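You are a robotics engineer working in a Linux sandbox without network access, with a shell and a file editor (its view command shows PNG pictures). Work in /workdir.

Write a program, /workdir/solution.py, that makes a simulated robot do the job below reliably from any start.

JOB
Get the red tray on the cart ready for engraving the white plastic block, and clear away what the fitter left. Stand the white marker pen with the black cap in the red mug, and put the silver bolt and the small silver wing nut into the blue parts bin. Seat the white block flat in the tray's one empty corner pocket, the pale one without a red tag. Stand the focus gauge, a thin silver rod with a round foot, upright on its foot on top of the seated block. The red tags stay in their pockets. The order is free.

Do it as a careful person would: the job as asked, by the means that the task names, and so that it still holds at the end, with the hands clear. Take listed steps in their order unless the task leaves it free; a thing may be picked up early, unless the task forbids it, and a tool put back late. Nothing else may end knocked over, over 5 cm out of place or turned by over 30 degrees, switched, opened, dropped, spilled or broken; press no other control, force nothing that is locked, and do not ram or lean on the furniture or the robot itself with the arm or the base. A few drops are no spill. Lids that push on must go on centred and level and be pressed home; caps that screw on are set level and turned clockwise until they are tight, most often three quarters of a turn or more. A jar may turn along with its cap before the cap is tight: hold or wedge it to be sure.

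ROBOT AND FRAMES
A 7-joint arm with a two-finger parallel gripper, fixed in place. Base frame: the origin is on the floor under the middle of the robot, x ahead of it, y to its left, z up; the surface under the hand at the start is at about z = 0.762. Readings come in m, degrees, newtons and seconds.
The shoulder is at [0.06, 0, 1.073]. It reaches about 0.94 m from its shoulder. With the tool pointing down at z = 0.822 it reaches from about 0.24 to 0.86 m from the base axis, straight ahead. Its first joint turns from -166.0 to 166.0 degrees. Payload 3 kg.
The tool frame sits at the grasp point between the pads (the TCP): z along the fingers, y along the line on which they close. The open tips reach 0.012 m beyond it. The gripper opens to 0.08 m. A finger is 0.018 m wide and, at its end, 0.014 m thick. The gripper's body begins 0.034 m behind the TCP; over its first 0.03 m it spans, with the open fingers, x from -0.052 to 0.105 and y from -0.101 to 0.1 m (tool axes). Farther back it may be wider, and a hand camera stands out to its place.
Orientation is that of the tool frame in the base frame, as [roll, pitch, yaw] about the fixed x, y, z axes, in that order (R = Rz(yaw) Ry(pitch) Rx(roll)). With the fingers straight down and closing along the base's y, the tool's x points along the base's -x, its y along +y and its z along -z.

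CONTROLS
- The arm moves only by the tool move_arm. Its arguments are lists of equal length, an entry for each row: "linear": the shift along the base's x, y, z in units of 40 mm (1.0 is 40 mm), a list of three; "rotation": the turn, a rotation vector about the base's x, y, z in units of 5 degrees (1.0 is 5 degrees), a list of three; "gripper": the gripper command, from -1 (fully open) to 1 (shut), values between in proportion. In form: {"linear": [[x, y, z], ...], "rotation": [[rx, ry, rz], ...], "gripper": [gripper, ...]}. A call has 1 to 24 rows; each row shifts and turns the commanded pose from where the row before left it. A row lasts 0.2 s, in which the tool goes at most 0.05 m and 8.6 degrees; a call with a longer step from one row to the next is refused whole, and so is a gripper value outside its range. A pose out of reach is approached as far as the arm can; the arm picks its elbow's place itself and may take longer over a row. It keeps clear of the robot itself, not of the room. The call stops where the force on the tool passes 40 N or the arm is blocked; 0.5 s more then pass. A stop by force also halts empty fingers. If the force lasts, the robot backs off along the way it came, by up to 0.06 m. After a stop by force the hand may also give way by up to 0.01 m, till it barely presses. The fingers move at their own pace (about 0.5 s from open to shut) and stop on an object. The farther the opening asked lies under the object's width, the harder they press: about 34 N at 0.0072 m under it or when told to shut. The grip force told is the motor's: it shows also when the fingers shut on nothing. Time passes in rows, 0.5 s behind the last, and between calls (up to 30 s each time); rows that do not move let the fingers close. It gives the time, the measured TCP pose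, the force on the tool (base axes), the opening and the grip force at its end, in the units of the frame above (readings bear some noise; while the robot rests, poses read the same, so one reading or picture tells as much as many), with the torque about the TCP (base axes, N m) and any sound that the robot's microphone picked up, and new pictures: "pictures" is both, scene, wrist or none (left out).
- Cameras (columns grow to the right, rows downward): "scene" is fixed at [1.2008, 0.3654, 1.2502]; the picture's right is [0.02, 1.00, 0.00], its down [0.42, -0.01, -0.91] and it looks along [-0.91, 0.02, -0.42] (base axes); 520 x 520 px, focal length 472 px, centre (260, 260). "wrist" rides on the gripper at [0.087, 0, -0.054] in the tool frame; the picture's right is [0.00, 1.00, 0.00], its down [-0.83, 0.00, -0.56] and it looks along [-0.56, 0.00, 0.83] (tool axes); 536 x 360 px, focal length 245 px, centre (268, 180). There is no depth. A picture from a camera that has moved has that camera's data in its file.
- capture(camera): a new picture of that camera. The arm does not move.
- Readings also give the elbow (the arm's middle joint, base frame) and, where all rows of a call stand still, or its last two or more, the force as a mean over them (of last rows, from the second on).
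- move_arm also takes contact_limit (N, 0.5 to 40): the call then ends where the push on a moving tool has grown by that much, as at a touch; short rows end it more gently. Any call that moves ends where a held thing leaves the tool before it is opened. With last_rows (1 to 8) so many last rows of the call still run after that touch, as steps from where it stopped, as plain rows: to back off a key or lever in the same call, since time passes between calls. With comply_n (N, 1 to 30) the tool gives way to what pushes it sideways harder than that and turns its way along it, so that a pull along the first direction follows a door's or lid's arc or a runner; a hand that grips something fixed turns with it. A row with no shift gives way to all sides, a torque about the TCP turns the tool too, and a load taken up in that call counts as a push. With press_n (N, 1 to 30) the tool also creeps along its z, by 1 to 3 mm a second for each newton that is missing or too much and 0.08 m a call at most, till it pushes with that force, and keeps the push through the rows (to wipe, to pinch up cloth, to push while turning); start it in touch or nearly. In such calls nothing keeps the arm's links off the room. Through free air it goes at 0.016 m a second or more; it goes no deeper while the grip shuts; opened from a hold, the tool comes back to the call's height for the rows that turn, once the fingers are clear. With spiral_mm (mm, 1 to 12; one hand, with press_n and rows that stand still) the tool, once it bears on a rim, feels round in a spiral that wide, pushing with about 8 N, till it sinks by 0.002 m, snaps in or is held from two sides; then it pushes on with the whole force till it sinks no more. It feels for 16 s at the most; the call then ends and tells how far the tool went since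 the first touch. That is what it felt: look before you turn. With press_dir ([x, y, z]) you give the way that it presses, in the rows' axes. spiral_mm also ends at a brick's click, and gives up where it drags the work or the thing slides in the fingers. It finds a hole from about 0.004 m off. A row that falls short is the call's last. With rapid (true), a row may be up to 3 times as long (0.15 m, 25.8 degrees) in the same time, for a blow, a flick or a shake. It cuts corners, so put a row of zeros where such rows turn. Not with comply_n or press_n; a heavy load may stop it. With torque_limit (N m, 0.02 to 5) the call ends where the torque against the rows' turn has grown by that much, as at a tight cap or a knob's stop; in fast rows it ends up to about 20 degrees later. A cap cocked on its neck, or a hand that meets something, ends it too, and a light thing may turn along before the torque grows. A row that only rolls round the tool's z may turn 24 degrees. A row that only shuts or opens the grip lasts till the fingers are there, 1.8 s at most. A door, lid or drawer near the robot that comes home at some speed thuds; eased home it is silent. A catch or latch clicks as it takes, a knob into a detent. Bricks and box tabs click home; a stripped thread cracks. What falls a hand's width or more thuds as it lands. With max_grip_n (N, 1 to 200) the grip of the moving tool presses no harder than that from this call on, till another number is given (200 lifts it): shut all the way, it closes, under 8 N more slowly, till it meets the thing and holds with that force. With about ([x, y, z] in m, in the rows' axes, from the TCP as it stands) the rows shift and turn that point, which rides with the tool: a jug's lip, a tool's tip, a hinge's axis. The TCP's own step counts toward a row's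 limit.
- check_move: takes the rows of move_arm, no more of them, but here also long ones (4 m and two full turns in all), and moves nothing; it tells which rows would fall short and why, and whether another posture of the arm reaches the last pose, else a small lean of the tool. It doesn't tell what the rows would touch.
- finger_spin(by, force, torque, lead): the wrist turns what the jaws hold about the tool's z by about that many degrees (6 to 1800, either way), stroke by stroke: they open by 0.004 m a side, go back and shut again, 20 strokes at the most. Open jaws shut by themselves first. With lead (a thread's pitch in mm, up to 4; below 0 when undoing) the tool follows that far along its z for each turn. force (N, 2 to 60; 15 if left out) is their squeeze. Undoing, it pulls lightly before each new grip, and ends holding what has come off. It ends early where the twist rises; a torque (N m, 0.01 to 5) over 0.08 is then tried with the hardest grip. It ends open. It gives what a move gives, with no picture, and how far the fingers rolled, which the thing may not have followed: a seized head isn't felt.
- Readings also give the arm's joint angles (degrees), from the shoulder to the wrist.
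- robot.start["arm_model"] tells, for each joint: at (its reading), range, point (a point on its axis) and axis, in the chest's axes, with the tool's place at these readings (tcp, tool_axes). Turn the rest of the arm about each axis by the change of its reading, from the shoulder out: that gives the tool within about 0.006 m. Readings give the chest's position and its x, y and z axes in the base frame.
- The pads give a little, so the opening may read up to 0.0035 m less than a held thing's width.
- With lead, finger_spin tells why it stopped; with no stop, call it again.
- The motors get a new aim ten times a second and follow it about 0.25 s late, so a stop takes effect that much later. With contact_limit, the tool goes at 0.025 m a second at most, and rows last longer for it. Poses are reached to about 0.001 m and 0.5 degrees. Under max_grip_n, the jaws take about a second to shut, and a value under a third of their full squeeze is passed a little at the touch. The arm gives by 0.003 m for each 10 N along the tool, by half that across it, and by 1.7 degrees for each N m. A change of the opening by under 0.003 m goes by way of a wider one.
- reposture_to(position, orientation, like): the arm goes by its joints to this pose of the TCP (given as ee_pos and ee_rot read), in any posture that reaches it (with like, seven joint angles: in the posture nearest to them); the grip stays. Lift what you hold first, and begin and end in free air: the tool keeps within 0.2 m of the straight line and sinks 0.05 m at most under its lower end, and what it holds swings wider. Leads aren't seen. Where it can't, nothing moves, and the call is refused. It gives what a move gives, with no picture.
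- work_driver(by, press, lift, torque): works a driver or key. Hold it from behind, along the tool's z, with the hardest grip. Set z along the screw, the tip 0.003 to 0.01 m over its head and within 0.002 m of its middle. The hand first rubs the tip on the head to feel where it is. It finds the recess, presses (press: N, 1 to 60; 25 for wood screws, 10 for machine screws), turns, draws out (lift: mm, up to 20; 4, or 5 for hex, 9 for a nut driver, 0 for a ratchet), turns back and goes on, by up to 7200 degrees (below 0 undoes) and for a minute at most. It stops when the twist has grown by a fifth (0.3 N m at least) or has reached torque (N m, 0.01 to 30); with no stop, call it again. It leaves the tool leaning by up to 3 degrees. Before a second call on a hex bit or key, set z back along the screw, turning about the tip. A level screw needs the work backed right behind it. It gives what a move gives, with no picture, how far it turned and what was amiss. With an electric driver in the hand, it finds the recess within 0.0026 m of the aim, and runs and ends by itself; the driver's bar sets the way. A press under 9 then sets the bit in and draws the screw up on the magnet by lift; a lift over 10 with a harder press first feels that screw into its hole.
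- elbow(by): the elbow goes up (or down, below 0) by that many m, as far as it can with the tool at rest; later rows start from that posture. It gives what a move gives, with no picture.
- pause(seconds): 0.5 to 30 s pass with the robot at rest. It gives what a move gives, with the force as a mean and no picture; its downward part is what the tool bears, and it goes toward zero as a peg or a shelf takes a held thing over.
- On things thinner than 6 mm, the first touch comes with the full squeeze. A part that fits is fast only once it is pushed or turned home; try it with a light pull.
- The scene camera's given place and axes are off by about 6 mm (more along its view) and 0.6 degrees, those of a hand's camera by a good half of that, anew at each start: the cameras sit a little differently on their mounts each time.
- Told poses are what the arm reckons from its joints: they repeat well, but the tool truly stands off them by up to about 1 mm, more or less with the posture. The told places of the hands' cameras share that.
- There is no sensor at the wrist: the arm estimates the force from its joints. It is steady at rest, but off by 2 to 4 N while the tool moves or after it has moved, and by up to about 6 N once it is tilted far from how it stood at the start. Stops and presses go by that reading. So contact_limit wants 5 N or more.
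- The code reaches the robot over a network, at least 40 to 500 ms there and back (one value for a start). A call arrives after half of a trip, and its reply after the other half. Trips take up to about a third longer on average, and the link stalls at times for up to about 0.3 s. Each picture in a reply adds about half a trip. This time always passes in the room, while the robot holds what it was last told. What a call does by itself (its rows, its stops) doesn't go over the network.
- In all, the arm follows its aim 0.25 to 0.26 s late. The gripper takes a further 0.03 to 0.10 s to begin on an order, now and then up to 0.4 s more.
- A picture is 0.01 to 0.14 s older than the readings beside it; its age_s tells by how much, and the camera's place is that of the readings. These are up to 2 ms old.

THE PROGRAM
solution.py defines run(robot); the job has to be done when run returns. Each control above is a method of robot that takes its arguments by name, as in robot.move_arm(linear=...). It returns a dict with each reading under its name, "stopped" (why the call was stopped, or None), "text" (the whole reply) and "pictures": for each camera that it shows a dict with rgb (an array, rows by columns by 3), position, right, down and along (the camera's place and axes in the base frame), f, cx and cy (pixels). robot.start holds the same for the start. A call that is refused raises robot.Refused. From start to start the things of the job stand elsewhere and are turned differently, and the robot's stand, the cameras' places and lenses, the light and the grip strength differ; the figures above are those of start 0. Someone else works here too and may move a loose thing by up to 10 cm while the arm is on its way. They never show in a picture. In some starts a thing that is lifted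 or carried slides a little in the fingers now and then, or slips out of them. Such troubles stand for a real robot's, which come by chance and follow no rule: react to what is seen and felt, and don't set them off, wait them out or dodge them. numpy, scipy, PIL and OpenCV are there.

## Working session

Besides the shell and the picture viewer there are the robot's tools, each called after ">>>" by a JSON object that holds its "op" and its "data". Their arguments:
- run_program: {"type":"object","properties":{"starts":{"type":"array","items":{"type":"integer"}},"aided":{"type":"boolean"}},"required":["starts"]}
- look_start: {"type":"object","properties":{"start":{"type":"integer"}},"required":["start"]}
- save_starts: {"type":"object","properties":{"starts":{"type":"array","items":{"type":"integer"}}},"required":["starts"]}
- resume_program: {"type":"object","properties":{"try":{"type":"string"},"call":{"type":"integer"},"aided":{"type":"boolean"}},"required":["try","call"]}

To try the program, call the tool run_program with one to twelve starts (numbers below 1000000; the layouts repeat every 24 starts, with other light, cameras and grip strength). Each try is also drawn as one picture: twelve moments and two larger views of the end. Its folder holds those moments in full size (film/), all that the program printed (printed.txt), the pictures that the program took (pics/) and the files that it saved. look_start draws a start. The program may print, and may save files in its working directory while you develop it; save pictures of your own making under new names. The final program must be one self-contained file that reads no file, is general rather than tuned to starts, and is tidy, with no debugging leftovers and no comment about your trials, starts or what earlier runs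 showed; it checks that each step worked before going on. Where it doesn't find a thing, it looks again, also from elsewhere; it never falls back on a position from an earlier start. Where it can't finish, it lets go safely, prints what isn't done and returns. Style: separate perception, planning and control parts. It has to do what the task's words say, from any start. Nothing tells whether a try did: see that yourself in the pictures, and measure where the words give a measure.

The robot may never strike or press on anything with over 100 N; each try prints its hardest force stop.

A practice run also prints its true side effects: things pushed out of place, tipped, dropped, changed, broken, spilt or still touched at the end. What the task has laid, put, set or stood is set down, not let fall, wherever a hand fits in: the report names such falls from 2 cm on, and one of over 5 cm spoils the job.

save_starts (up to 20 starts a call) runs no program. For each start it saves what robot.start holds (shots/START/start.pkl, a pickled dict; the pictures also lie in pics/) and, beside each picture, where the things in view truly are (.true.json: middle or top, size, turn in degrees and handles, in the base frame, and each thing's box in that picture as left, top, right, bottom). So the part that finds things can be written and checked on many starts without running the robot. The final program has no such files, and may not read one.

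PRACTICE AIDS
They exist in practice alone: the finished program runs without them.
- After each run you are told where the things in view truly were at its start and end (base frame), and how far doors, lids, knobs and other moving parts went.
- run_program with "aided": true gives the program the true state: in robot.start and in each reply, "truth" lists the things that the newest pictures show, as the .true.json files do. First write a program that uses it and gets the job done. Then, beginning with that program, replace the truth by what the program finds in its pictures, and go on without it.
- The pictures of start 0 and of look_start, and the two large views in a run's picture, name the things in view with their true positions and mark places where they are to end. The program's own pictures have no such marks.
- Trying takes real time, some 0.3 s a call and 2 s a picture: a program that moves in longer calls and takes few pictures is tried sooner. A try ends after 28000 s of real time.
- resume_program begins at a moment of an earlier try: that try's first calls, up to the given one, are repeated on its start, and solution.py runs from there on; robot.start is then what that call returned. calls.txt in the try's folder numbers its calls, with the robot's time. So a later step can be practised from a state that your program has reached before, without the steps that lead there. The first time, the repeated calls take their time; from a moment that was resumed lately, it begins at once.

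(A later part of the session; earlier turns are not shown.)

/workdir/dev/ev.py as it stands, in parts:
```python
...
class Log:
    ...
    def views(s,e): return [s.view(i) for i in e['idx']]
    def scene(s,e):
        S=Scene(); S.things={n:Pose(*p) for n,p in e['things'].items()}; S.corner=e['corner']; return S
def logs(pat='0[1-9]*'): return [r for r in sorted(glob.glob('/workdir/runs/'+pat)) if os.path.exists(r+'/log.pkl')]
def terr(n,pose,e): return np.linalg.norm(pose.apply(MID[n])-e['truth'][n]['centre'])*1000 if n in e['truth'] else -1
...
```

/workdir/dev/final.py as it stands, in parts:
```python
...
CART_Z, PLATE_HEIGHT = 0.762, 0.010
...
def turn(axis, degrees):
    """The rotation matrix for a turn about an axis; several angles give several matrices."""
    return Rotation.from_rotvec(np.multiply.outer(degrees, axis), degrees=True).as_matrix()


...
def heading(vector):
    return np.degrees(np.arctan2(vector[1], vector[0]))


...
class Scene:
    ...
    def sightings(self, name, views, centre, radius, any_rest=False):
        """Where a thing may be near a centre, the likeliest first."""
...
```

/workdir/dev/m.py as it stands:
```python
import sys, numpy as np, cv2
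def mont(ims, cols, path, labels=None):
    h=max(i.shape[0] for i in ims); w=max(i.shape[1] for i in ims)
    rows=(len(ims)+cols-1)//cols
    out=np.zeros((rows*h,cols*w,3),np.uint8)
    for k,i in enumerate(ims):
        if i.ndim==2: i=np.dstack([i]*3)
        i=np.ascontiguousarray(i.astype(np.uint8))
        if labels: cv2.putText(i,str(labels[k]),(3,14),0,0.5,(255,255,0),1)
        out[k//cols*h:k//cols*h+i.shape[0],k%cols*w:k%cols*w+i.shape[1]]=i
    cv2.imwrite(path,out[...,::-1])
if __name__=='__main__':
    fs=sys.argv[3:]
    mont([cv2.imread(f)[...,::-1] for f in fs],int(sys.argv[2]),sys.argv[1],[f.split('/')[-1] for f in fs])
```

```bash
cd /workdir/dev; cat src/2_plan.py
```

```text
# ======================================================================================
# Planning
# ======================================================================================

class Kinematics:
    """The arm's joints, from the model that the robot tells at the start."""

    STRETCHED_ELBOW = 28.0
    ROOM_WEIGHTS = (1, 1, 1, 2.5, 1, 1, 0.8)

    def __init__(self, start):
        model = start["arm_model"]
        chest = Pose(start["chest position"], np.transpose(start["chest axes"]))
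        self.at = np.radians(model["at"])
        self.limits = np.radians(model["range"])
        self.limits[3, 0] = np.radians(self.STRETCHED_ELBOW)
        self.points = chest.apply(model["point"])
        self.axes = unit(np.array(model["axis"]) @ chest.R.T)
        self.tool = chest @ Pose(model["tcp"], np.transpose(model["tool_axes"]))
        self.shoulder = self.points[1]

    def azimuth(self, point):
        return heading(point - self.shoulder)

    def radius(self, point):
        return float(np.hypot(*(point - self.shoulder)[:2]))

    def point_at(self, azimuth, radius, z):
        return np.append(self.shoulder[:2] + radius * turn(Z, azimuth)[:2, 0], z)

    def forward(self, q):
        """For rows of joint angles (radians): tool places and turns, joint points and axes."""
        R, p = np.tile(np.eye(3), (len(q), 1, 1)), np.zeros((len(q), 3))
        points, axes = [], []
        for point, axis, angle in zip(self.points, self.axes, (q - self.at).T):
            points.append(R @ point + p)
            axes.append(R @ axis)
            R = R @ turn(axis, np.degrees(angle))
            p = points[-1] - R @ point
        return R @ self.tool.p + p, R @ self.tool.R, np.stack(points, 1), np.stack(axes, 1)

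    def solve(self, poses):
        """Elbow-up joint angles for tool poses, and the degrees left to the nearest joint limit.

        The slack is negative where the pose is out of reach.
        """
        goal_p, goal_R = np.array([pose.p for pose in poses]), np.array([pose.R for pose in poses])
        azimuths = np.array([self.azimuth(pose.p) for pose in poses])
        twists = np.array([split_turn(pose.R)[1] for pose in poses])
        q = np.radians(np.tile([0.0, 25.0, 0.0, 105.0, 0.0, 50.0, 0.0], (len(poses), 1)))
        q[:, 0] = np.radians(azimuths)
        q[:, 6] = np.radians(wrap(azimuths - twists + 45) - 45)
        for _ in range(40):
            p, R, points, axes = self.forward(q)
            twist = Rotation.from_matrix(goal_R @ R.transpose(0, 2, 1)).as_rotvec()
            error = np.hstack([goal_p - p, 0.3 * twist])
            J = np.concatenate([np.cross(axes, p[:, None] - points), 0.3 * axes], 2).transpose(0, 2, 1)
            drift = -0.3 * q * [0, 0, 1, 0, 0.2, 0, 0]
            wanted = error[..., None] - J @ drift[..., None]
            damped = J @ J.transpose(0, 2, 1) + 2e-5 * np.eye(6)
            step = drift + (J.transpose(0, 2, 1) @ np.linalg.solve(damped, wanted))[..., 0]
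            step /= np.maximum(np.abs(step).max(1, keepdims=True) / 0.3, 1)
            q = np.clip(q + step, *self.limits.T)
        room = np.degrees(np.minimum(q - self.limits[:, 0], self.limits[:, 1] - q))
        slack = (room * self.ROOM_WEIGHTS).min(1)
        return q, np.where(np.linalg.norm(error, axis=1) < 0.002, slack, -1.0)

    def wrist_balls(self, q):
        """Centres and radii of balls that cover the wrist and the forearm."""
        _, _, points, axes = (part[0] for part in self.forward(q[None]))
        wrist, across, back = points[5], axes[5], -axes[4]
        places = [(0, 0, 0.052), (0.04, 0, 0.052), (0.08, 0, 0.050), (0.075, 0.06, 0.045),
                  (0.06, 0.12, 0.050), (0.02, 0.19, 0.060), (0, 0.26, 0.060)]
        return np.array([wrist + a * across + b * back for a, b, _ in places]), np.array(places)[:, 2]


def split_turn(R):
    """A tool's turn as a tilt away from straight down (rotation vector) and a heading."""
    axis = np.cross(-Z, R[:, 2])
    tilt = unit(axis) * np.arctan2(np.linalg.norm(axis), -R[2, 2])
    return tilt, heading(-Rotation.from_rotvec(-tilt).apply(R[:, 0]))


@dataclass
class Option:
    """A tool pose to choose from, the fingers' opening there, how unwelcome it is, and the load it has."""
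    tool: Pose
    opening: float
    cost: float = 0.0
    load: "Load" = None


@dataclass
class Load:
    """The thing in the hand, its pose in the tool frame, and the opening that holds it."""
    name: str
    in_tool: Pose
    width: float


@dataclass
class Hold:
    """In a thing's frame: where the pads take it, what they close along, and what is to point up."""
    point: np.ndarray
    axis: np.ndarray
    width: float
    cost: float = 0.0
    up: np.ndarray = None
    tip_clearance: float = 0.0015


PEN_LEAN = 18.0
HOLDS = {
    "block": [Hold(shift * X, Y, BLOCK_SIZE[1], 60 * abs(shift), Z, 0.0055) for shift in (0, 0.012, -0.012)] + [
        Hold(NONE, X, BLOCK_SIZE[0], 3.0, Z, 0.0055)],
    "gauge": [Hold(TAB.p, Y, TAB_SIZE[1], 0.0, Z), Hold(TAB.p, TAB.R[:, 0], TAB_SIZE[0], 1.0, Z)],
    "pen": [Hold(end * along * X, Y, 2 * PEN_RADIUS, cost, turn(Y, -end * PEN_LEAN) @ (end * X))
            for end in (1, -1) for along, cost in ((0.047, 0.0), (0.054, 0.5))],
    "bolt": [Hold(along * X, axis, 0.009, cost) for axis in (Y, Z)
             for along, cost in ((-0.008, 0.0), (0.004, 0.7), (0.016, 1.5))] + [Hold(NONE, X, 0.057, 2.0)],
    "nut": [Hold(0.016 * Z, X, 0.037), Hold(0.005 * Z, Y, 0.013, 2.0), Hold(0.009 * Z, Z, 0.012, 3.0)],
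}
PITCHES = (0, 10, -10, 18, -18, 25, -25, 33, -33, 40, 47)
MAX_TILT = 62.0


def tilt(fingers, down=-Z):
    return np.degrees(np.arccos(np.clip(fingers @ down, -1, 1)))


def grasp_options(name, scene, homeward):
    """Ways to take a thing as it rests; if homeward, only such as let it be turned for its home.

    The pads turn the thing into line as they close, so the fingers may come askew.
    """
    thing = scene.pose_of(name)
    base = thing.apply(surface(SOLIDS[name], 0.01))[:, 2].min()
    options = []
    for hold, side, pitch in product(HOLDS[name], (90, -90), PITCHES):
        point, axis = thing.apply(hold.point), thing.R @ hold.axis
        square = hand_turn(heading(axis) + side, pitch)
        later = tilt(square[:, 2], -thing.R @ hold.up) if homeward and hold.up is not None else 0
        if abs(axis[2]) > 0.45 or later > MAX_TILT:
            continue
        R_held = Rotation.align_vectors([axis * (1, 1, 0)], [axis])[0].as_matrix() @ thing.R
        held = Pose(point - R_held @ hold.point, R_held)
        for skew in (0, 15, -15, 30, -30, 45, -45) if hold.width < 0.02 else (0, 10, -10):
            R = turn(Z, skew) @ square
            opening = min(hold.width + 0.022 + FINGER_WIDTH * np.tan(np.radians(abs(skew))), MAX_OPENING)
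            tips = finger_tips(opening) @ R.T
            lowest = max(base, scene.floor(point + tips, name).max()) + hold.tip_clearance - tips[:, 2].min()
            if lowest - point[2] < 0.017 and (skew == 0 or opening < MAX_OPENING):
                place = np.append(point[:2], max(point[2], lowest))
                cost = hold.cost + (pitch / 35) ** 2 + (later / 35) ** 2 + abs(skew) / (15 if hold.width < 0.02 else 6)
                load = Load(name, Pose(place, square).inverse() @ held, hold.width)
                options.append(Option(Pose(place, R), opening, cost, load))
    return options


def bin_options(load, bin_pose):
    """Low releases over the bin's front half, the bolt ahead of the nut.

    The bin is narrower than the hand with its camera. So the hand is pitched until a side wall
    passes under the camera's stalk, and rolled until the palm clears the low front wall.
    """
    wanted = -0.048 if load.name == "bolt" else -0.028
    opening = min(load.width + 0.012, MAX_OPENING)
    return [Option(bin_pose @ Pose((-side * 0.037, along, height), hand_turn(90 - side * 90, pitch, -side * 8)),
                   opening, 250 * (height - 0.039) + 30 * abs(along - wanted) + abs(pitch - 20) / 20, load)
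            for side, pitch, along, height in product(
                (1, -1), (20, 10), (-0.048, -0.038, -0.028), (0.039, 0.042, 0.046, 0.054, 0.064))]


def mug_options(load, mug):
    """The pen's long end down on the mug's floor, its top leaning away from the hand."""
    grip = load.in_tool.inverse()
    end = -np.sign(grip.p[0])
    tip = Pose(end * PEN_LENGTH / 2 * X, turn(Z, 90 - end * 90))
    options = []
    for lean, azimuth in product((PEN_LEAN, PEN_LEAN / 2), range(0, 360, 15)):
        offset = (MUG_HEIGHT - MUG_FLOOR) / 2 * np.tan(np.radians(lean))
        place = Pose(mug.p, turn(Z, azimuth)) @ Pose(
            (offset, 0, MUG_FLOOR + PEN_RADIUS * np.sin(np.radians(lean))), turn(Y, 90 - lean))
        options.append(Option(place @ tip.inverse() @ grip, load.width + 0.016, 2 - 2 * lean / PEN_LEAN, load))
    return options


def resting_options(load, poses):
    """The held thing at any of the poses."""
    opening = min(load.width + (0.024 if load.name == "gauge" else 0.012), MAX_OPENING)
    return [Option(pose @ load.in_tool.inverse(), opening, 0.0, load) for pose in poses]


@dataclass
class Errand:
    """A thing to be carried to its home, or else to a spot on the tray where it is easier to take."""
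    name: str
    spot: Pose = None

    HOVERS = dict(bin=0.17, mug=0.125, tray=0.035, block=0.035)

    @property
    def target(self):
        return "tray" if self.spot else HOMES[self.name]

    @property
    def hover(self):
        return self.HOVERS[self.target]

    def places(self, load, scene):
        """Ways to set the held thing down."""
        target, up = scene.pose_of(self.target), BLOCK_SIZE[2] / 2 * Z
        if self.spot:
            return resting_options(load, [self.spot])
        if self.name == "block":
            return resting_options(load, [scene.pocket @ Pose(up, turn(Z, yaw)) for yaw in (0, 180)])
        if self.name == "gauge":
            return resting_options(load, [Pose(target.p + up, turn(Z, yaw)) for yaw in range(0, 360, 15)])
        return mug_options(load, target) if self.name == "pen" else bin_options(load, target)


class Planner:
    """Chooses tool poses and routes that are in reach and clear of the things on the cart."""

    MIN_CLEARANCE, GOOD_CLEARANCE, ROUTE_CLEARANCE = 0.004, 0.020, 0.025
    MIN_SLACK, GOOD_SLACK = 4.0, 20.0
    GRASP_HOVER = 0.14

    def __init__(self, kinematics, scene):
        self.kinematics, self.scene = kinematics, scene
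        self.hand_points = surface(HAND_SOLIDS, 0.007)

    def supposing(self, name, pose):
        """A planner for the time when a thing is at another pose, or with None in the hand."""
        scene = copy(self.scene)
        scene.things = {other: place for other, place in {**scene.things, name: pose}.items() if place}
        return Planner(self.kinematics, scene)

    def clearance(self, option, q):
        """The least gap of hand, wrist and load on the straight way down to an option."""
        scene, name = self.scene, option.load.name
        under = ("block",) if scene.over("block", BLOCK_SIZE, option.tool.p) else ()
        hand = option.tool.apply(self.hand_points)
        touching = [option.tool.apply(surface(finger_solids(option.opening), 0.007))]
        if name not in scene.things:
            touching.append((option.tool @ option.load.in_tool).apply(surface(SOLIDS[name], 0.007)))
        balls, radii = self.kinematics.wrist_balls(q)
        gaps = [hand[:, 2] - scene.floor(hand, name), balls[:, 2] - radii - CART_Z]
        for height in (0.0, 0.015, 0.035, 0.06, 0.09, 0.12):
            gaps += [scene.gaps(hand + height * Z), scene.gaps(balls + height * Z) - radii,
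                     scene.gaps(np.vstack(touching) + height * Z, (name, *under))]
            least = min(map(np.min, gaps))
            if least < self.MIN_CLEARANCE:
                break
        return least

    def slack_costs(self, poses):
        """Joint angles for tool poses, and a cost that rises near the joints' limits."""
        q, slack = self.kinematics.solve(poses)
        return q, np.where(slack < self.MIN_SLACK, np.inf, 2 * np.maximum(1 - slack / self.GOOD_SLACK, 0))

    def ranked(self, options, now, hover):
        """Yields the options that can be reached from a hover above them with their full costs, the best first."""
        q, tight = self.slack_costs([option.tool.raised(h) for h in (0, hover) for option in options])
        costs = tight.reshape(2, -1).max(0) + [option.cost + now.angle(option.tool) / 200 for option in options]
        checked = []
        for i in np.argsort(costs)[:np.isfinite(costs).sum()]:
            while checked and checked[0].cost <= costs[i]:
                yield checked.pop(0)
            clearance = self.clearance(options[i], q[i])
            if clearance >= self.MIN_CLEARANCE:
                checked.append(replace(options[i], cost=costs[i] + 2 * max(0, 1 - clearance / self.GOOD_CLEARANCE)))
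                checked.sort(key=lambda option: option.cost)
        yield from checked

    def carries(self, errand, now, missed=()):
        """A few grasps for an errand, each with the way to set the thing down, the best pair first."""
        options = grasp_options(errand.name, self.scene, homeward=not errand.spot)
        for option in options:
            option.cost += 2 * sum(option.tool.distance(tool) < 0.01 and option.tool.angle(tool) < 25 for tool in missed)
        carrying, pairs = self.supposing(errand.name, None), []
        for grasp in islice(self.ranked(options, now, self.GRASP_HOVER) if options else (), 30):
            place = next(carrying.ranked(errand.places(grasp.load, self.scene), grasp.tool, errand.hover), None)
            pairs += [(grasp, place)] if place else []
            if len(pairs) == 6:
                break
        return sorted(pairs, key=lambda pair: pair[0].cost + pair[1].cost)

    def errands(self, name, now):
        """Yields the errand straight home, and then detours by spots from which a way leads home."""
        yield Errand(name)
        thing, tray, detours = self.scene.pose_of(name), self.scene.pose_of("tray"), []
        height = TRAY_SIZE[2] + thing.p[2] - thing.apply(surface(SOLIDS[name], 0.01))[:, 2].min()
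        for x, yaw in product((0.0, -0.6), range(0, 360, 30)):
            spot = Pose(tray.apply((x * self.scene.corner[0], 0.6 * self.scene.corner[1], height)), turn(Z, yaw) @ thing.R)
            pairs = self.supposing(name, spot).carries(Errand(name), now)
            if pairs and spot.distance(thing) > 0.03:
                detours.append((pairs[0][0].cost + pairs[0][1].cost, Errand(name, spot)))
        yield from (errand for _, errand in sorted(detours, key=lambda detour: detour[0])[:8])

    def viewpoints(self, target, height, now, name):
        """Yields tool poses at a height over the cart whose camera sees a thing's place from ever other sides."""
        inward = unit((self.kinematics.shoulder - target) * (1, 1, 0))
        tools, sights, costs = [], [], []
        for yaw, pitch, short in product(range(0, 360, 30), (-4, 8, 20, 32), (0, 0.05, 0.1, 0.17)):
            camera = Pose((CART_Z + height) * Z, hand_turn(yaw, pitch)) @ CAMERA_IN_TOOL
            aim = camera.p + camera.R[:, 2] * (target[2] - camera.p[2]) / camera.R[2, 2]
            camera.p += target + short * inward - aim
            tools.append(camera @ CAMERA_IN_TOOL.inverse())
            sights.append(unit(camera.p - target))
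            costs.append(abs(pitch - 8) / 30 + 10 * short)
        sights = np.array(sights)
        costs += self.slack_costs(tools)[1] + 6 * self.scene.hidden(target, sights, name)
        while np.isfinite(costs).any():
            best = np.argmin(costs + [now.angle(tool) / 150 for tool in tools])
            now = tools[best]
            costs += 4 * np.maximum(1 - np.linalg.norm(sights - sights[best], axis=1) / 0.6, 0)
            costs[best] = np.inf
            yield now

    def swing(self, start, goal, last_joint, steps=16):
        """Poses on an arc round the shoulder, turning the way that the last joint allows."""
        kin = self.kinematics
        goal_joint = np.degrees(kin.solve([goal])[0][0, 6])
        ends = []
        for pose, joint in ((start, last_joint), (goal, goal_joint)):
            azimuth = kin.azimuth(pose.p)
            tilt, twist = split_turn(turn(Z, -azimuth) @ pose.R)
            ends.append([azimuth, kin.radius(pose.p), pose.p[2], wrap(twist + joint) - joint, *tilt])
        return [Pose(kin.point_at(azimuth, radius, z),
                     turn(Z, azimuth) @ Rotation.from_rotvec(tilt).as_matrix() @ hand_turn(twist))
                for azimuth, radius, z, twist, *tilt in np.linspace(*ends, steps + 1)]

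    def route(self, start, goal, last_joint, opening, load=None):
        """Up, across and down, no higher than it takes to pass over all things."""
        points = [self.hand_points[::3], surface(finger_solids(opening), 0.01)]
        if load:
            points.append(load.in_tool.apply(surface(SOLIDS[load.name], 0.01)))
        points = np.vstack(points)
        arc = self.swing(start, goal, last_joint)
        floor = CART_Z + TRAY_SIZE[2]
        for height in np.arange(min(start.p[2], goal.p[2]), 1.3, 0.015):
            across = [Pose((*pose.p[:2], max(pose.p[2], height)), pose.R) for pose in arc]
            swept = (pose.apply(points) for pose in across)
            if all(min(self.scene.gaps(part).min(), part[:, 2].min() - floor) >= self.ROUTE_CLEARANCE for part in swept):
                return across + [goal]
        raise Trouble("no clear route")
```

```bash
cd /workdir/dev; cat src/3_control.py src/4_job.py
```

```text
# ======================================================================================
# Control
# ======================================================================================

class Setback(Trouble):
    """Something went amiss that another attempt may get over."""


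class Slipped(Setback):
    """The thing in the hand has slipped out."""


class Arm:
    """Moves the tool and the fingers, and keeps the newest readings."""

    SHIFT_UNIT, TURN_UNIT, MAX_ROWS = 0.04, 5.0, 24
    FAST, CARRY, GENTLE, SLOW, CREEP = 0.04, 0.03, 0.02, 0.01, 0.004
    TURN_STEP = 7.5
    TOUCH_FORCE = 6.0

    def __init__(self, robot):
        self.robot = robot
        self.command = -1.0
        self.load = None
        self._read(robot.start)

    def _read(self, reply):
        self.pose = Pose(reply["ee_pos"], Rotation.from_euler("xyz", reply["ee_rot"], degrees=True).as_matrix())
        self.joints = np.array(reply["joint angles"])
        self.opening = reply["opening"]
        if self.load and self.opening < self.load.width / 2:
            name, self.load = self.load.name, None
            raise Slipped(f"the {name} slipped out of the fingers")
        return reply

    def _rows(self, poses):
        steps = list(zip([self.pose] + poses, poses))
        return dict(
            linear=[((b.p - a.p) / self.SHIFT_UNIT).tolist() for a, b in steps],
            rotation=[(Rotation.from_matrix(b.R @ a.R.T).as_rotvec(degrees=True) / self.TURN_UNIT).tolist()
                      for a, b in steps],
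            gripper=[self.command] * len(steps))

    def _paced(self, path, step):
        """One pose a row along the path, easing in and out."""
        path = [self.pose] + path
        marks = np.cumsum([0] + [max(a.distance(b) / step, a.angle(b) / self.TURN_STEP, 1e-6)
                                 for a, b in zip(path, path[1:])])
        strides = np.array([0.5] + [1.0] * int(marks[-1]) + [0.5])
        poses = []
        for at in np.interp(np.cumsum(strides) / strides.sum() * marks[-1], marks, range(len(path))):
            i = min(int(at), len(path) - 2)
            a, b = path[i:i + 2]
            twist = Rotation.from_matrix(b.R @ a.R.T).as_rotvec() * (at - i)
            poses.append(Pose(a.p + (b.p - a.p) * (at - i), Rotation.from_rotvec(twist).as_matrix() @ a.R))
        return poses

    def can_follow(self, path):
        return "would fall short" not in self.robot.check_move(**self._rows(path))

    def follow(self, path, step=FAST, feel=False):
        """Goes along the poses. With feel it stops at a touch, and tells whether it did."""
        poses = self._paced(path, min(step, self.CARRY) if self.load else step)
        limit = dict(contact_limit=self.TOUCH_FORCE) if feel else {}
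        for first in range(0, len(poses), self.MAX_ROWS):
            part = poses[first:first + self.MAX_ROWS]
            reply = self._read(self.robot.move_arm(**self._rows(part), **limit))
            if reply["stopped"] and feel:
                return True
            if reply["stopped"] or self.pose.distance(part[-1]) > 0.008 or self.pose.angle(part[-1]) > 4:
                raise Setback(f"the arm did not get there ({reply['stopped'] or 'out of reach'})")
        return False

    def reposture(self, pose, joints):
        """Goes by the joints, where no straight way leads to the pose."""
        try:
            self._read(self.robot.reposture_to(
                position=pose.p.tolist(), like=np.asarray(joints).tolist(),
                orientation=Rotation.from_matrix(pose.R).as_euler("xyz", degrees=True).tolist()))
        except self.robot.Refused as refusal:
            raise Setback(f"the arm cannot get there ({refusal})") from None

    def raise_elbow(self):
        """The elbow drifts sideways as the arm travels; the plans reckon with it up."""
        if abs(self.joints[2]) > 15:
            self._read(self.robot.elbow(by=0.2))

    def set_opening(self, opening):
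        self.load = None
        self.command = float(np.clip(1 - 2 * opening / MAX_OPENING, -1, 1))
        self._read(self.robot.move_arm(**self._rows([self.pose])))

    def picture(self, camera):
        """A picture, taken once the arm has come to rest."""
        self._read(self.robot.pause(seconds=0.5))
        return self.robot.capture(camera=camera)["pictures"][camera]



class Pilot:
    """Takes the tool from pose to pose along planned routes."""

    def __init__(self, arm, planner):
        self.arm, self.planner = arm, planner

    def reaches(self, tool, hover=0.0):
        """Whether the robot agrees that it can go over to a pose and down to it."""
        arm = self.arm
        return arm.can_follow(self.planner.swing(arm.pose, tool.raised(hover), arm.joints[6]) + [tool])

    def rise(self, height):
        """Straight up, till the tool is at least so high over the cart."""
        missing = CART_Z + height - self.arm.pose.p[2]
        if missing > 0.005:
            self.arm.follow([self.arm.pose.raised(missing)])

    def travel(self, goal):
        arm = self.arm
        path = self.planner.route(arm.pose, goal, arm.joints[6], arm.opening, arm.load)
        if arm.can_follow(path):
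            arm.follow(path)
        else:
            height = max(pose.p[2] for pose in path) + 0.06
            self.rise(height - CART_Z)
            above = goal.raised(height - goal.p[2])
            arm.reposture(above, np.degrees(self.planner.kinematics.solve([above])[0][0]))
            arm.follow([goal])
        arm.raise_elbow()


# ======================================================================================
# The job
# ======================================================================================

class Scout:
    """Takes the wrist camera round the cart and keeps the scene up to date."""

    # Heights of the tool over the cart for looking at a thing. All are above the tallest thing.
    HEIGHTS = dict(tray=0.21, bin=0.30, mug=0.23)
    CLOSE_HEIGHT, SURVEY_HEIGHT, LOAD_HEIGHT = 0.165, 0.33, 0.07
    SEARCH_RADIUS, SURVEY_RADIUS = 0.13, 0.5

    def __init__(self, pilot):
        self.pilot, self.arm, self.planner = pilot, pilot.arm, pilot.planner
        self.scene, self.kinematics = self.planner.scene, self.planner.kinematics
        self.mount = LEVEL

    def view(self, picture, load=None):
        """A picture from the wrist, without what the fingers and a load cover."""
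        tool = self.arm.pose
        covers = [tool.apply(solid.surface(1)) for solid in finger_solids(self.arm.opening) + knuckles(self.arm.opening)]
        if load:
            covers += [(tool @ load.in_tool).apply(solid.surface(0.01)) for solid in SOLIDS[load.name]]
        return View(picture, self.mount, covers)

    def look(self):
        return self.view(self.arm.picture("wrist"), self.arm.load)

    def views_of(self, name, point, count=3):
        """Pictures of a place from several sides."""
        height = self.HEIGHTS.get(name, self.CLOSE_HEIGHT) + (self.LOAD_HEIGHT if self.arm.load else 0)
        self.pilot.rise(min(height, self.CLOSE_HEIGHT + self.LOAD_HEIGHT))
        views = []
        for tool in islice(self.planner.viewpoints(point, height, self.arm.pose, name), 4 * count):
            if len(views) < count and self.pilot.reaches(tool):
                self.pilot.travel(tool)
                views.append(self.look())
        return views

    def overview(self, azimuth):
        """Pictures from high up, looking down on the cart to either side of an azimuth."""
        side, views = np.sign(self.kinematics.azimuth(self.arm.pose.p) - azimuth) or 1, []
        for towards in azimuth + side * np.array([42, 0, -42]):
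            self.pilot.travel(Pose(self.kinematics.point_at(towards, 0.52, CART_Z + self.SURVEY_HEIGHT), hand_turn(towards, 25)))
            views.append(self.look())
        return views

    def measure_tray(self, point, earlier=()):
        """Looks at the tray round a point from all sides, which also calibrates the camera."""
        views = self.views_of("tray", point, 4)
        found = self.scene.sightings("tray", views, point, 0.2)
        if not found or found[0].score < self.scene.SURE["tray"]:
            raise Trouble("the tray was not found")
        views += earlier
        self.mount = self.scene.note_tray(views, found[0].pose)
        return views

    def survey(self):
        """Finds the tray, and leads to all the other things."""
        scene, ahead = self.scene, self.kinematics.point_at(0, 0.3, CART_Z)
        guess = scene.sightings("tray", [View(self.arm.picture("scene"))], ahead, 0.9)[0].pose.p
        azimuth = self.kinematics.azimuth(guess)
        views = self.overview(azimuth)
        for point in [guess] + [found.pose.p for found in scene.sightings("tray", views, ahead, 0.9)[:2]]:
            try:
                views = self.measure_tray(point, views)
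                break
            except Trouble as trouble:
                print(f"{trouble}: looking elsewhere")
        tray = scene.pose_of("tray")
        for name in list(scene.SURE)[1:]:
            area = (tray.p, 0.24) if name in ("pen", "bolt", "nut") else (
                self.kinematics.point_at(azimuth, 0.45, CART_Z), self.SURVEY_RADIUS)
            scene.leads[name] = [found.pose.p for found in scene.sightings(name, views, *area)[:3]]

    def inspect(self, name, point):
        """Seeks a thing round a point in close views. What shows off to the side is looked at anew."""
        for _ in range(3):
            found = self.scene.best_sighting(name, self.views_of(name, point), point, self.SEARCH_RADIUS)
            belief = self.scene.belief(name, found) if found else 0
            if belief < 0.7:
                break
            if np.hypot(*(found.pose.p - point)[:2]) < 0.05:
                if belief >= 1:
                    self.scene.things[name] = found.pose
                return belief >= 1
            point = found.pose.p
        return False

    def locate(self, name):
        """Follows the leads to a thing, and failing that searches all the cart, the nearest parts first."""
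        leads = self.scene.leads.pop(name, [])
        azimuth = self.kinematics.azimuth(self.scene.pose_of("tray").p)
        places = [self.kinematics.point_at(azimuth + offset, radius, CART_Z)
                  for radius, step in ((0.36, 30), (0.55, 20), (0.74, 15)) for offset in range(-60, 46, step)]
        first = leads[0] if leads else self.arm.pose.p
        if not any(self.inspect(name, point) for point in leads + sorted(places, key=lambda p: np.linalg.norm(p - first))):
            self.scene.things.pop(name, None)

    def update(self, *needed):
        """Looks for the things in doubt, and for needed ones that are missing."""
        scene = self.scene
        if scene.leads.pop("tray", None):
            self.measure_tray(scene.things["tray"].p)
        for name in scene.SURE:
            if name in scene.leads or (name in needed and name not in scene.things):
                self.locate(name)

    def confirm(self, view, names):
        """Checks the known poses of things against a picture. Gives those that are now in doubt."""
        moved = [name for name in names if name in self.scene.things and self.scene.seems_moved(name, view)]
        for name in moved:
            self.scene.doubt(name)
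        return moved


class Handler:
    """Picks things up and sets them down, with a look before each approach."""

    TALL_THINGS = ("bin", "mug", "gauge")
    HIGH, LOW, LIFT = Planner.GRASP_HOVER, 0.05, 0.05

    def __init__(self, scout):
        self.scout, self.pilot, self.arm = scout, scout.pilot, scout.arm
        self.planner, self.scene = scout.planner, scout.scene
        self.missed = []
        self.unmoved = {}

    def choose_grasp(self, name):
        """An errand that gets the thing nearer its home, and the grasp for it."""
        for errand in self.planner.errands(name, self.arm.pose):
            for grasp, place in self.planner.carries(errand, self.arm.pose, self.missed):
                if self.pilot.reaches(grasp.tool, self.HIGH) and self.pilot.reaches(place.tool, self.HIGH):
                    return errand, grasp
        raise Trouble(f"there is no clear way to take the {name} where it is")

    def choose_place(self, errand):
        ranked = self.planner.ranked(errand.places(self.arm.load, self.scene), self.arm.pose, errand.hover)
        for place in islice(ranked, 8):
            if self.pilot.reaches(place.tool, self.HIGH):
                return place
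        raise Trouble(f"there is no clear way to set the {errand.name} down")

    def check(self, view, names):
        """Breaks off if a thing seems to have moved, unless a close look has just found it where it was."""
        scene = self.scene
        names = [name for name in names if name in scene.things
                 and not (name in self.unmoved and self.unmoved[name].distance(scene.things[name]) < 0.004)]
        moved = self.scout.confirm(view, names)
        self.unmoved.update({name: scene.things[name] for name in moved})
        if moved:
            raise Setback(f"the {' and the '.join(moved)} may have been moved")

    def pick(self, grasp):
        arm, name = self.arm, grasp.load.name
        arm.set_opening(grasp.opening)
        self.pilot.travel(grasp.tool.raised(self.HIGH))
        self.check(self.scout.look(), {name, *self.TALL_THINGS})
        arm.follow([grasp.tool.raised(self.LOW)])
        self.check(self.scout.look(), [name])
        arm.follow([grasp.tool.raised(0.025)])
        arm.follow([grasp.tool], arm.SLOW, feel=True)
        self.unmoved.clear()
        if arm.pose.distance(grasp.tool) < 0.004:
            arm.set_opening(0)
        if abs(arm.opening - grasp.load.width) > 0.0045 or arm.command < 1:
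            self.missed.append(grasp.tool)
            self.scene.doubt(name)
            arm.set_opening(grasp.opening)
            raise Setback(f"the fingers missed the {name}")
        arm.load = Load(name, arm.pose.inverse() @ grasp.tool @ grasp.load.in_tool, arm.opening)
        del self.scene.things[name]
        arm.follow([arm.pose.raised(self.LIFT)], arm.GENTLE)

    def approach(self, errand):
        """Brings the load over its place, and checks there both the place and how the load sits in the hand."""
        arm, load = self.arm, self.arm.load
        above = self.choose_place(errand).tool.raised(errand.hover)
        if errand.target == "mug":
            above.p -= 0.06 * unit(above.R[:, 2] * (1, 1, 0))
        self.pilot.travel(above)
        picture = arm.picture("wrist")
        if errand.target != "bin":
            load.in_tool = find_in_hand(load.name, self.scout.view(picture), arm.pose, load.in_tool)
        self.check(self.scout.view(picture, load), {errand.target, *self.TALL_THINGS})
        place = self.choose_place(errand)
        if arm.pose.angle(place.tool) > 10:
            self.pilot.travel(place.tool.raised(errand.hover))
        arm.follow([place.tool.raised(errand.hover)], arm.GENTLE)
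        return place

    def release(self, opening):
        """Lets go, and expects the thing where it was held."""
        arm, load = self.arm, self.arm.load
        self.scene.things[load.name] = arm.pose @ load.in_tool
        self.scene.doubt(load.name)
        self.unmoved.clear()
        arm.set_opening(opening)
        arm.follow([arm.pose.raised(0.04)], arm.GENTLE)

    def put(self, errand):
        """Sets the load down: onto a floor that it feels, or low over the bin's."""
        arm = self.arm
        for _ in range(4):
            try:
                place = self.approach(errand)
                if not arm.follow([place.tool.raised(0.015)], arm.SLOW, feel=True):
                    arm.follow([place.tool.raised(0 if errand.target == "bin" else -0.005)], arm.CREEP, feel=True)
                if arm.pose.p[2] - place.tool.p[2] < 0.01:
                    return self.release(place.opening)
                self.scene.doubt(errand.target)
                print(f"the {errand.name} met something on its way down")
            except Slipped:
                raise
            except Setback as setback:
                print(setback)
            self.scout.update(errand.target)
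        raise Setback(f"the {errand.name} could not be set down")

    def put_back(self, grasp):
        """Frees the hand safely: the load goes back to where it was taken, or else straight down."""
        arm = self.arm
        try:
            self.pilot.travel(grasp.tool.raised(self.LIFT))
        except Slipped:
            raise
        except Trouble as trouble:
            print(trouble)
        arm.follow([arm.pose.raised(grasp.tool.p[2] - 0.005 - arm.pose.p[2])], arm.SLOW, feel=True)
        self.release(grasp.opening)

    def carry_home(self, name):
        """One attempt. It ends with an empty hand, and with a lead to the thing wherever it is."""
        errand, grasp = self.choose_grasp(name)
        try:
            try:
                self.pick(grasp)
                self.put(errand)
            finally:
                if self.arm.load:
                    self.put_back(grasp)
        except Slipped:
            self.arm.set_opening(MAX_OPENING / 2)
            way_back = (grasp.tool.p - self.arm.pose.p) * (1, 1, 0)
            below = np.append(self.arm.pose.p[:2], CART_Z)
            self.scene.leads[name] = [below + unit(way_back) * min(back, np.linalg.norm(way_back)) for back in (0.07, 0.2)]
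            self.scene.doubt("gauge")
            raise


class Job:
    """Brings each thing home in turn. What is in the way of one may be gone in the next round."""

    ROUNDS, ATTEMPTS = 3, 8
    STEPS = dict(bolt="the bolt in the bin", nut="the wing nut in the bin", pen="the pen in the mug",
                 block="the block in the pocket", gauge="the gauge on the block")

    def __init__(self, robot):
        self.scene = Scene()
        self.pilot = Pilot(Arm(robot), Planner(Kinematics(robot.start), self.scene))
        self.scout = Scout(self.pilot)
        self.handler = Handler(self.scout)

    def bring_home(self, name):
        """Tries till the thing has been seen at its home."""
        scene = self.scene
        for attempt in count():
            try:
                self.scout.update(name, HOMES[name])
                if scene.is_home(name) or attempt >= self.ATTEMPTS or (name == "gauge" and not scene.is_home("block")):
                    return
                self.handler.carry_home(name)
                if scene.is_home("gauge"):
                    scene.doubt("gauge")
            except Setback as setback:
                print(setback)
                if attempt >= self.ATTEMPTS:
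                    return

    def run(self):
        try:
            self.scout.survey()
            for _, name in product(range(self.ROUNDS), self.STEPS):
                try:
                    self.bring_home(name)
                except Trouble as trouble:
                    print(trouble)
            self.pilot.rise(Scout.SURVEY_HEIGHT)
        except Trouble as trouble:
            print(trouble)
        left = [step for name, step in self.STEPS.items() if not self.scene.is_home(name)]
        print("Not done: " + "; ".join(left) if left else "All done.")


def run(robot):
    Job(robot).run()
```

```bash
cd /workdir/dev; cat h.py ev.py replay.py sub.py; ls; ls ../runs | tail -20; free -m; nproc
```

```text
import sys,glob,pickle,time,os
sys.path.insert(0,'/workdir/dev')
from m import mont
for _f in sorted(glob.glob('/workdir/dev/src/[0-3]*.py')): exec(compile(open(_f).read(),_f,'exec'))
cv2.setNumThreads(1)
np.set_printoptions(suppress=True,linewidth=200)
NAMES={'marker pen':'pen','red mug':'mug','bolt':'bolt','parts bin':'bin','wing nut':'nut','white plastic block':'block','focus gauge':'gauge','red tray corner pocket':'pocket'}
MID=dict(bin=(0,0,.0625),mug=(.0195,0,.0485),block=(0,0,0),gauge=(0,0,.036),pen=(0,0,0),bolt=(0,0,.0015),nut=(0,0,.0095),tray=(0,0,0.0035))
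def truths(lst): return {NAMES[x['name']]:x for x in lst if x['name'] in NAMES}
def true_pose(n,x):
    R=turn(Z,x['yaw'])@RESTS[n][0].R
    return Pose(np.array(x['centre'])-R@MID[n],R)
def true_tray(t): return Pose(t['top'],turn(Z,t['yaw']))@Pose((-0.124,0.094,-0.004))
def draw(img,view,shape,pose,k=1,col=(0,255,0)):
    q=view.pose.inverse()@pose; P,N,F=(a[0] for a in trace(shape.edges,q.R[None],q.p[None])); u=view.pixels(P)
    for a,f in zip(u,F):
        if f and abs(a)<3000: cv2.circle(img,(int(round((a.real+.5)*k-.5)),int(round((a.imag+.5)*k-.5))),1,col,-1)
    return img
def crop(view,shape,pose,size=260,more=()):
    q=view.pose.inverse()@pose; P,N,F=(a[0] for a in trace(shape.edges,q.R[None],q.p[None])); u=view.pixels(P)
    c=complex((u.real.min()+u.real.max())/2,(u.imag.min()+u.imag.max())/2); h=min(max(np.ptp(u.real),np.ptp(u.imag))*.65+6,260); k=size/(2*h)
    A=np.array([[k,0,size/2-k*c.real],[0,k,size/2-k*c.imag]]); im=cv2.warpAffine(view.rgb,A,(size,size),flags=cv2.INTER_CUBIC)
    for sh,po,col in((shape,pose,(0,255,0)),)+tuple(more):
        q=view.pose.inverse()@po; P,N,F=(a[0] for a in trace(sh.edges,q.R[None],q.p[None])); u=view.pixels(P)
        for a in u[F>0]:
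            a=(a-c)*k+size/2*(1+1j)
            if abs(a)<3000: cv2.circle(im,(int(round(a.real)),int(round(a.imag))),1,col,-1)
    return im
def covers(e):
    tool=Pose(*e['tool']); return [tool.apply(b.surface(1))for b in finger_solids(e['opening'])]+[tool.apply(Box((0,s*(e['opening']/2+.02),-.04),(.03,.035,.02)).surface(1)) for s in(-1,1)]
RUNS=[r for r in sorted(glob.glob('/workdir/runs/00[679]_*'))]
def load(r): return pickle.load(open(r+'/log.pkl','rb'))
def setup(r):
    m,t,c=pickle.load(open('/workdir/dev/cal.pkl','rb'))[r]; m=Pose(*m); tray=Pose(*t)
    def floor(p):
        l=tray.local(np.column_stack([p[:,:2],np.zeros(len(p))])); return CART_Z+TRAY_SIZE[2]*(abs(l[:,:2])<np.array(TRAY_SIZE[:2])/2).all(1)
    return m,tray,floor
from h import *
class Log:
    def __init__(s,r):
        s.r=r if '/' in r else '/workdir/runs/'+r; d=pickle.load(open(s.r+'/log.pkl','rb')); s.pics,s.events=d['pics'],d['events']; s.mount=Pose(*d['mount']); s.name=s.r.split('/')[-1]
    def view(s,i):
        e=s.pics[i]; tool=Pose(*e['tool']); c=[tool.apply(b.surface(1)) for b in finger_solids(e['opening'])+knuckles(e['opening'])]
        if e['load']: c+=[(tool@Pose(*e['load'][1])).apply(b.surface(.01)) for b in SOLIDS[e['load'][0]]]
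        v=View(e['picture'],s.mount,c); v.tool=tool; return v
    def views(s,e): return [s.view(i) for i in e['idx']]
    def scene(s,e):
        S=Scene(); S.things={n:Pose(*p) for n,p in e['things'].items()}; S.corner=e['corner']; return S
def logs(pat='0[1-9]*'): return [r for r in sorted(glob.glob('/workdir/runs/'+pat)) if os.path.exists(r+'/log.pkl')]
def terr(n,pose,e): return np.linalg.norm(pose.apply(MID[n])-e['truth'][n]['centre'])*1000 if n in e['truth'] else -1
if __name__=='__main__':
    L=Log(sys.argv[1])
    if len(sys.argv)==2: print(' '.join(f"{i}:{e['kind'][:4]}-{e['name']}" for i,e in enumerate(L.events) if e['kind']!='confirm' or e['result'])); sys.exit()
    ims=[];lab=[]
    for a in sys.argv[2].split(','):
        e=L.events[int(a)]; n=e['name']
        for v in L.views(e):
            P=v.tool@Pose(*e['result']) if e['kind']=='hand' else Pose(*e['result'][0]) if e['kind']=='inspect' else Pose(*e['things'][n])
            if len(sys.argv)>3: ims.append(draw(v.rgb.copy(),v,SHAPES[n],P))
            else: ims.append(crop(v,SHAPES[n],P,300))
            lab.append(f"{a} {e['kind']} {n}")
    mont(ims,3 if len(sys.argv)>3 else 6,'/workdir/dev/a.png',lab)
from ev import *
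from multiprocessing import Pool
import h
for a in sys.argv[3:]: exec(a,vars(h))
names=sys.argv[2].split(',')
def job(r):
    L=Log(r); out=[]
    for i,e in enumerate(L.events):
        n=e['name']
        if e['kind']!='inspect' or n not in names or n not in e['truth']: continue
        S=L.scene(e); V=L.views(e); t=time.time(); T=e['truth'][n]
        F=S.sightings(n,V,e['centre'],.13,any_rest=True); tol={'bin':12,'mug':8}.get(n,5)
        if F and n in HOMES and hasattr(S,'settled'): F=S.settled(n,V,F)
        def good(f):
            if terr(n,f.pose,e)>tol: return False
            tl=np.degrees(np.arccos(np.clip(f.pose.R[2,2],-1,1)))
            if n in('nut','gauge') and abs(tl-T['tilt'])>25: return False
            if T['tilt']<8 or n=='bolt' and abs(f.pose.R[2,0])<.3 and T['size'][2]<.03:
                dy=wrap(heading(f.pose.R[:,0])-T['yaw']); dy=wrap(2*dy)/2 if n in('block','nut') else dy
                return abs(dy)<25
            return True
        inside=np.hypot(*(np.array(T['centre'])-e['centre'])[:2])<.06
        g=max([f.score for f in F if good(f)],default=0); nr=max([f.score for f in F if not good(f) and terr(n,f.pose,e)<30],default=0)
        far=[f for f in F if terr(n,f.pose,e)>=30]; b=max(far,key=lambda f:f.score) if far else None
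        where='bin' if n in('bolt','nut') and S.over('bin',BIN_SIZE,np.array(T['centre'])) else 'home' if n in HOMES and n in S.things and S.is_home(n) else 'lying' if n=='gauge' and T['tilt']>30 else 'free'
        out.append((n,where,inside,g,nr,b.score if b else 0,f'{L.name[1:3]}s{L.name.split("start")[1]}:{i}',time.time()-t,b and (b.pose.p,b.pose.R)))
    return out
if __name__=='__main__':
    with Pool(2) as p: R=sum(p.map(job,logs(sys.argv[1]),1),[])
    pickle.dump(R,open('replay.pkl','wb'))
    for n in names:
        for w in('free','lying','home','bin'):
            X=sorted([r for r in R if r[:3]==(n,w,True)],key=lambda r:r[3])
            if X: print(n,w,len(X),'med %.2f'%np.median([r[3] for r in X]),'low',' '.join(f'{r[3]:.2f}@{r[6]}' for r in X[:3]),'| beaten',' '.join(f'{r[3]:.2f}<{r[4]:.2f}@{r[6]}' for r in X if r[4]>r[3]))
        X=sorted([r for r in R if r[0]==n],key=lambda r:-r[5])
        if X: print('   false',' '.join(f'{r[5]:.2f}@{r[6]}' for r in X[:5]),'t %.1f'%np.mean([r[7] for r in X]))
def sub(f,*pairs):
    f='/workdir/dev/'+f; s=open(f).read()
    for a,b in zip(pairs[::2],pairs[1::2]):
        assert a in s,(f,a)
        s=s.replace(a,b)
    open(f,'w').write(s)
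def between(f,a,b,new):
    f='/workdir/dev/'+f; s=open(f).read(); i=s.index(a); j=s.index(b,i) if b else len(s); open(f,'w').write(s[:i]+new+s[j:])
a.png
all.sh
b.png
base1.py
build.sh
cal.pkl
cal0.npy
drop_test.py
ev.py
explore1.py
final.py
h.py
job_truth.py
lg.py
lost.py
m.py
meas.py
mont.py
multi.sh
o0.txt
o1.txt
plan_test.py
planes.py
replay.pkl
replay.py
scene0.png
scene1.png
scene2.png
scene3.png
src
src_aided
sub.py
t.py
t_cal.py
t_hand.py
t_maps.py
t_multi.py
t_slide.py
t_things.py
t_tray.py
v.py
v2.py
w_bin.png
w_block.png
w_bolt.png
w_gauge.png
w_mug.png
w_nut.png
w_pen.png
wrap.py
007_start5
007_start6
009_start10
009_start11
009_start12
009_start13
009_start14
009_start7
009_start8
009_start9
010_start0
010_start9
011_start11
011_start13
011_start17
011_start18
011_start19
011_start20
011_start21
011_start22
               total        used        free      shared  buff/cache   available
Mem:            3984         338        3301          13         565        3645
Swap:              0           0           0
2
```

```bash
cd /workdir/dev; cat > t_survey.py <<'EOF'
from ev import *
import resource
def rss(): return resource.getrusage(resource.RUSAGE_SELF).ru_maxrss//1024
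for r in logs(sys.argv[1]):
    L=Log(r); e=[e for e in L.events if e['kind']=='tray'][0]
    print(L.name,'rss',rss(),end=' ')
    S=L.scene(e); V=L.views(e); print('views',rss(),end=' | ')
    tray=S.things['tray']; az=heading(tray.p-(0.06,0,0)); c=np.array([.06,0,CART_Z])+.45*turn(Z,az)[:,0]
    for n in list(S.SURE)[1:]:
        t=time.time(); F=S.sightings(n,V,*((tray.p,.24) if n in('pen','bolt','nut') else (c,.5)))[:3]
        print(n,'%.1fs'%(time.time()-t),rss(),[(round(f.score,2),round(terr(n,f.pose,e))) for f in F],end='\n    ')
    print()
EOF
export OMP_NUM_THREADS=1 OPENBLAS_NUM_THREADS=1; python t_survey.py '011_start1[17]'; ls ../runs/011_start13; cat ../runs/011_start13/printed.txt; ps aux --sort=-rss | head -8
```

```text
011_start11 rss 230 views 329 | bin 3.9s 513 [(np.float64(0.64), 1), (np.float64(0.63), 19), (np.float64(0.41), 23)]
    mug 2.0s 536 [(np.float64(0.32), 2), (np.float64(0.23), 34), (np.float64(0.2), 37)]
    block 2.2s 538 [(np.float64(0.69), 2), (np.float64(0.69), 2), (np.float64(0.45), 238)]
    pen 2.6s 543 [(np.float64(0.62), 2), (np.float64(0.36), 19), (np.float64(0.34), 21)]
    gauge 3.1s 708 [(np.float64(0.29), 180), (np.float64(0.26), 181), (np.float64(0.25), 162)]
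    bolt 1.2s 708 [(np.float64(0.4), 2), (np.float64(0.27), 2), (np.float64(0.27), 225)]
    nut 0.7s 709 [(np.float64(0.3), 1), (np.float64(0.22), 1), (np.float64(0.21), 1)]
    
011_start17 rss 733 views 733 | bin 3.7s 733 [(np.float64(0.7), 1), (np.float64(0.6), 1), (np.float64(0.33), 39)]
    mug 2.2s 733 [(np.float64(0.4), 1), (np.float64(0.32), 38), (np.float64(0.31), 25)]
    block 2.4s 733 [(np.float64(0.76), 1), (np.float64(0.42), 22), (np.float64(0.41), 18)]
    pen 2.6s 733 [(np.float64(0.66), 1), (np.float64(0.36), 19), (np.float64(0.33), 21)]
    gauge 3.8s 733 [(np.float64(0.43), 1), (np.float64(0.42), 1), (np.float64(0.42), 0)]
    bolt 1.8s 733 [(np.float64(0.38), 1), (np.float64(0.26), 226), (np.float64(0.25), 1)]
    nut 1.0s 733 [(np.float64(0.34), 1), (np.float64(0.22), 1), (np.float64(0.21), 1)]
    
pics
printed.txt
solution.py
pocket [-0.8  0.6  0.2] USER       PID %CPU %MEM    VSZ   RSS TTY      STAT START   TIME COMMAND
root         1  0.4  0.3  65568 13316 ?        S<Ll 19:46   1:04 /process_api --firecracker-init --addr 0.0.0.0:2024 --max-ws-buffer-size 32768 --block-local-connections --log-vsock-port 5002 --control-vsock-port 5001 --listen-vsock-port 2024 --tcp-readiness-only --auth-required
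agent    17241  0.0  0.1   7112  4236 ?        R    23:33   0:00 ps aux --sort=-rss
agent      444  0.0  0.0   5976  3436 ?        Ss   19:46   0:00 bash /dev/fd/3
agent    17242  0.0  0.0   7696  3252 ?        S    23:33   0:00 head -8
agent    17234  0.0  0.0   5976  3208 ?        S    23:33   0:00 bash /dev/fd/3
agent    17235  0.0  0.0   5716  2784 ?        S    23:33   0:00 bash /dev/fd/3
```

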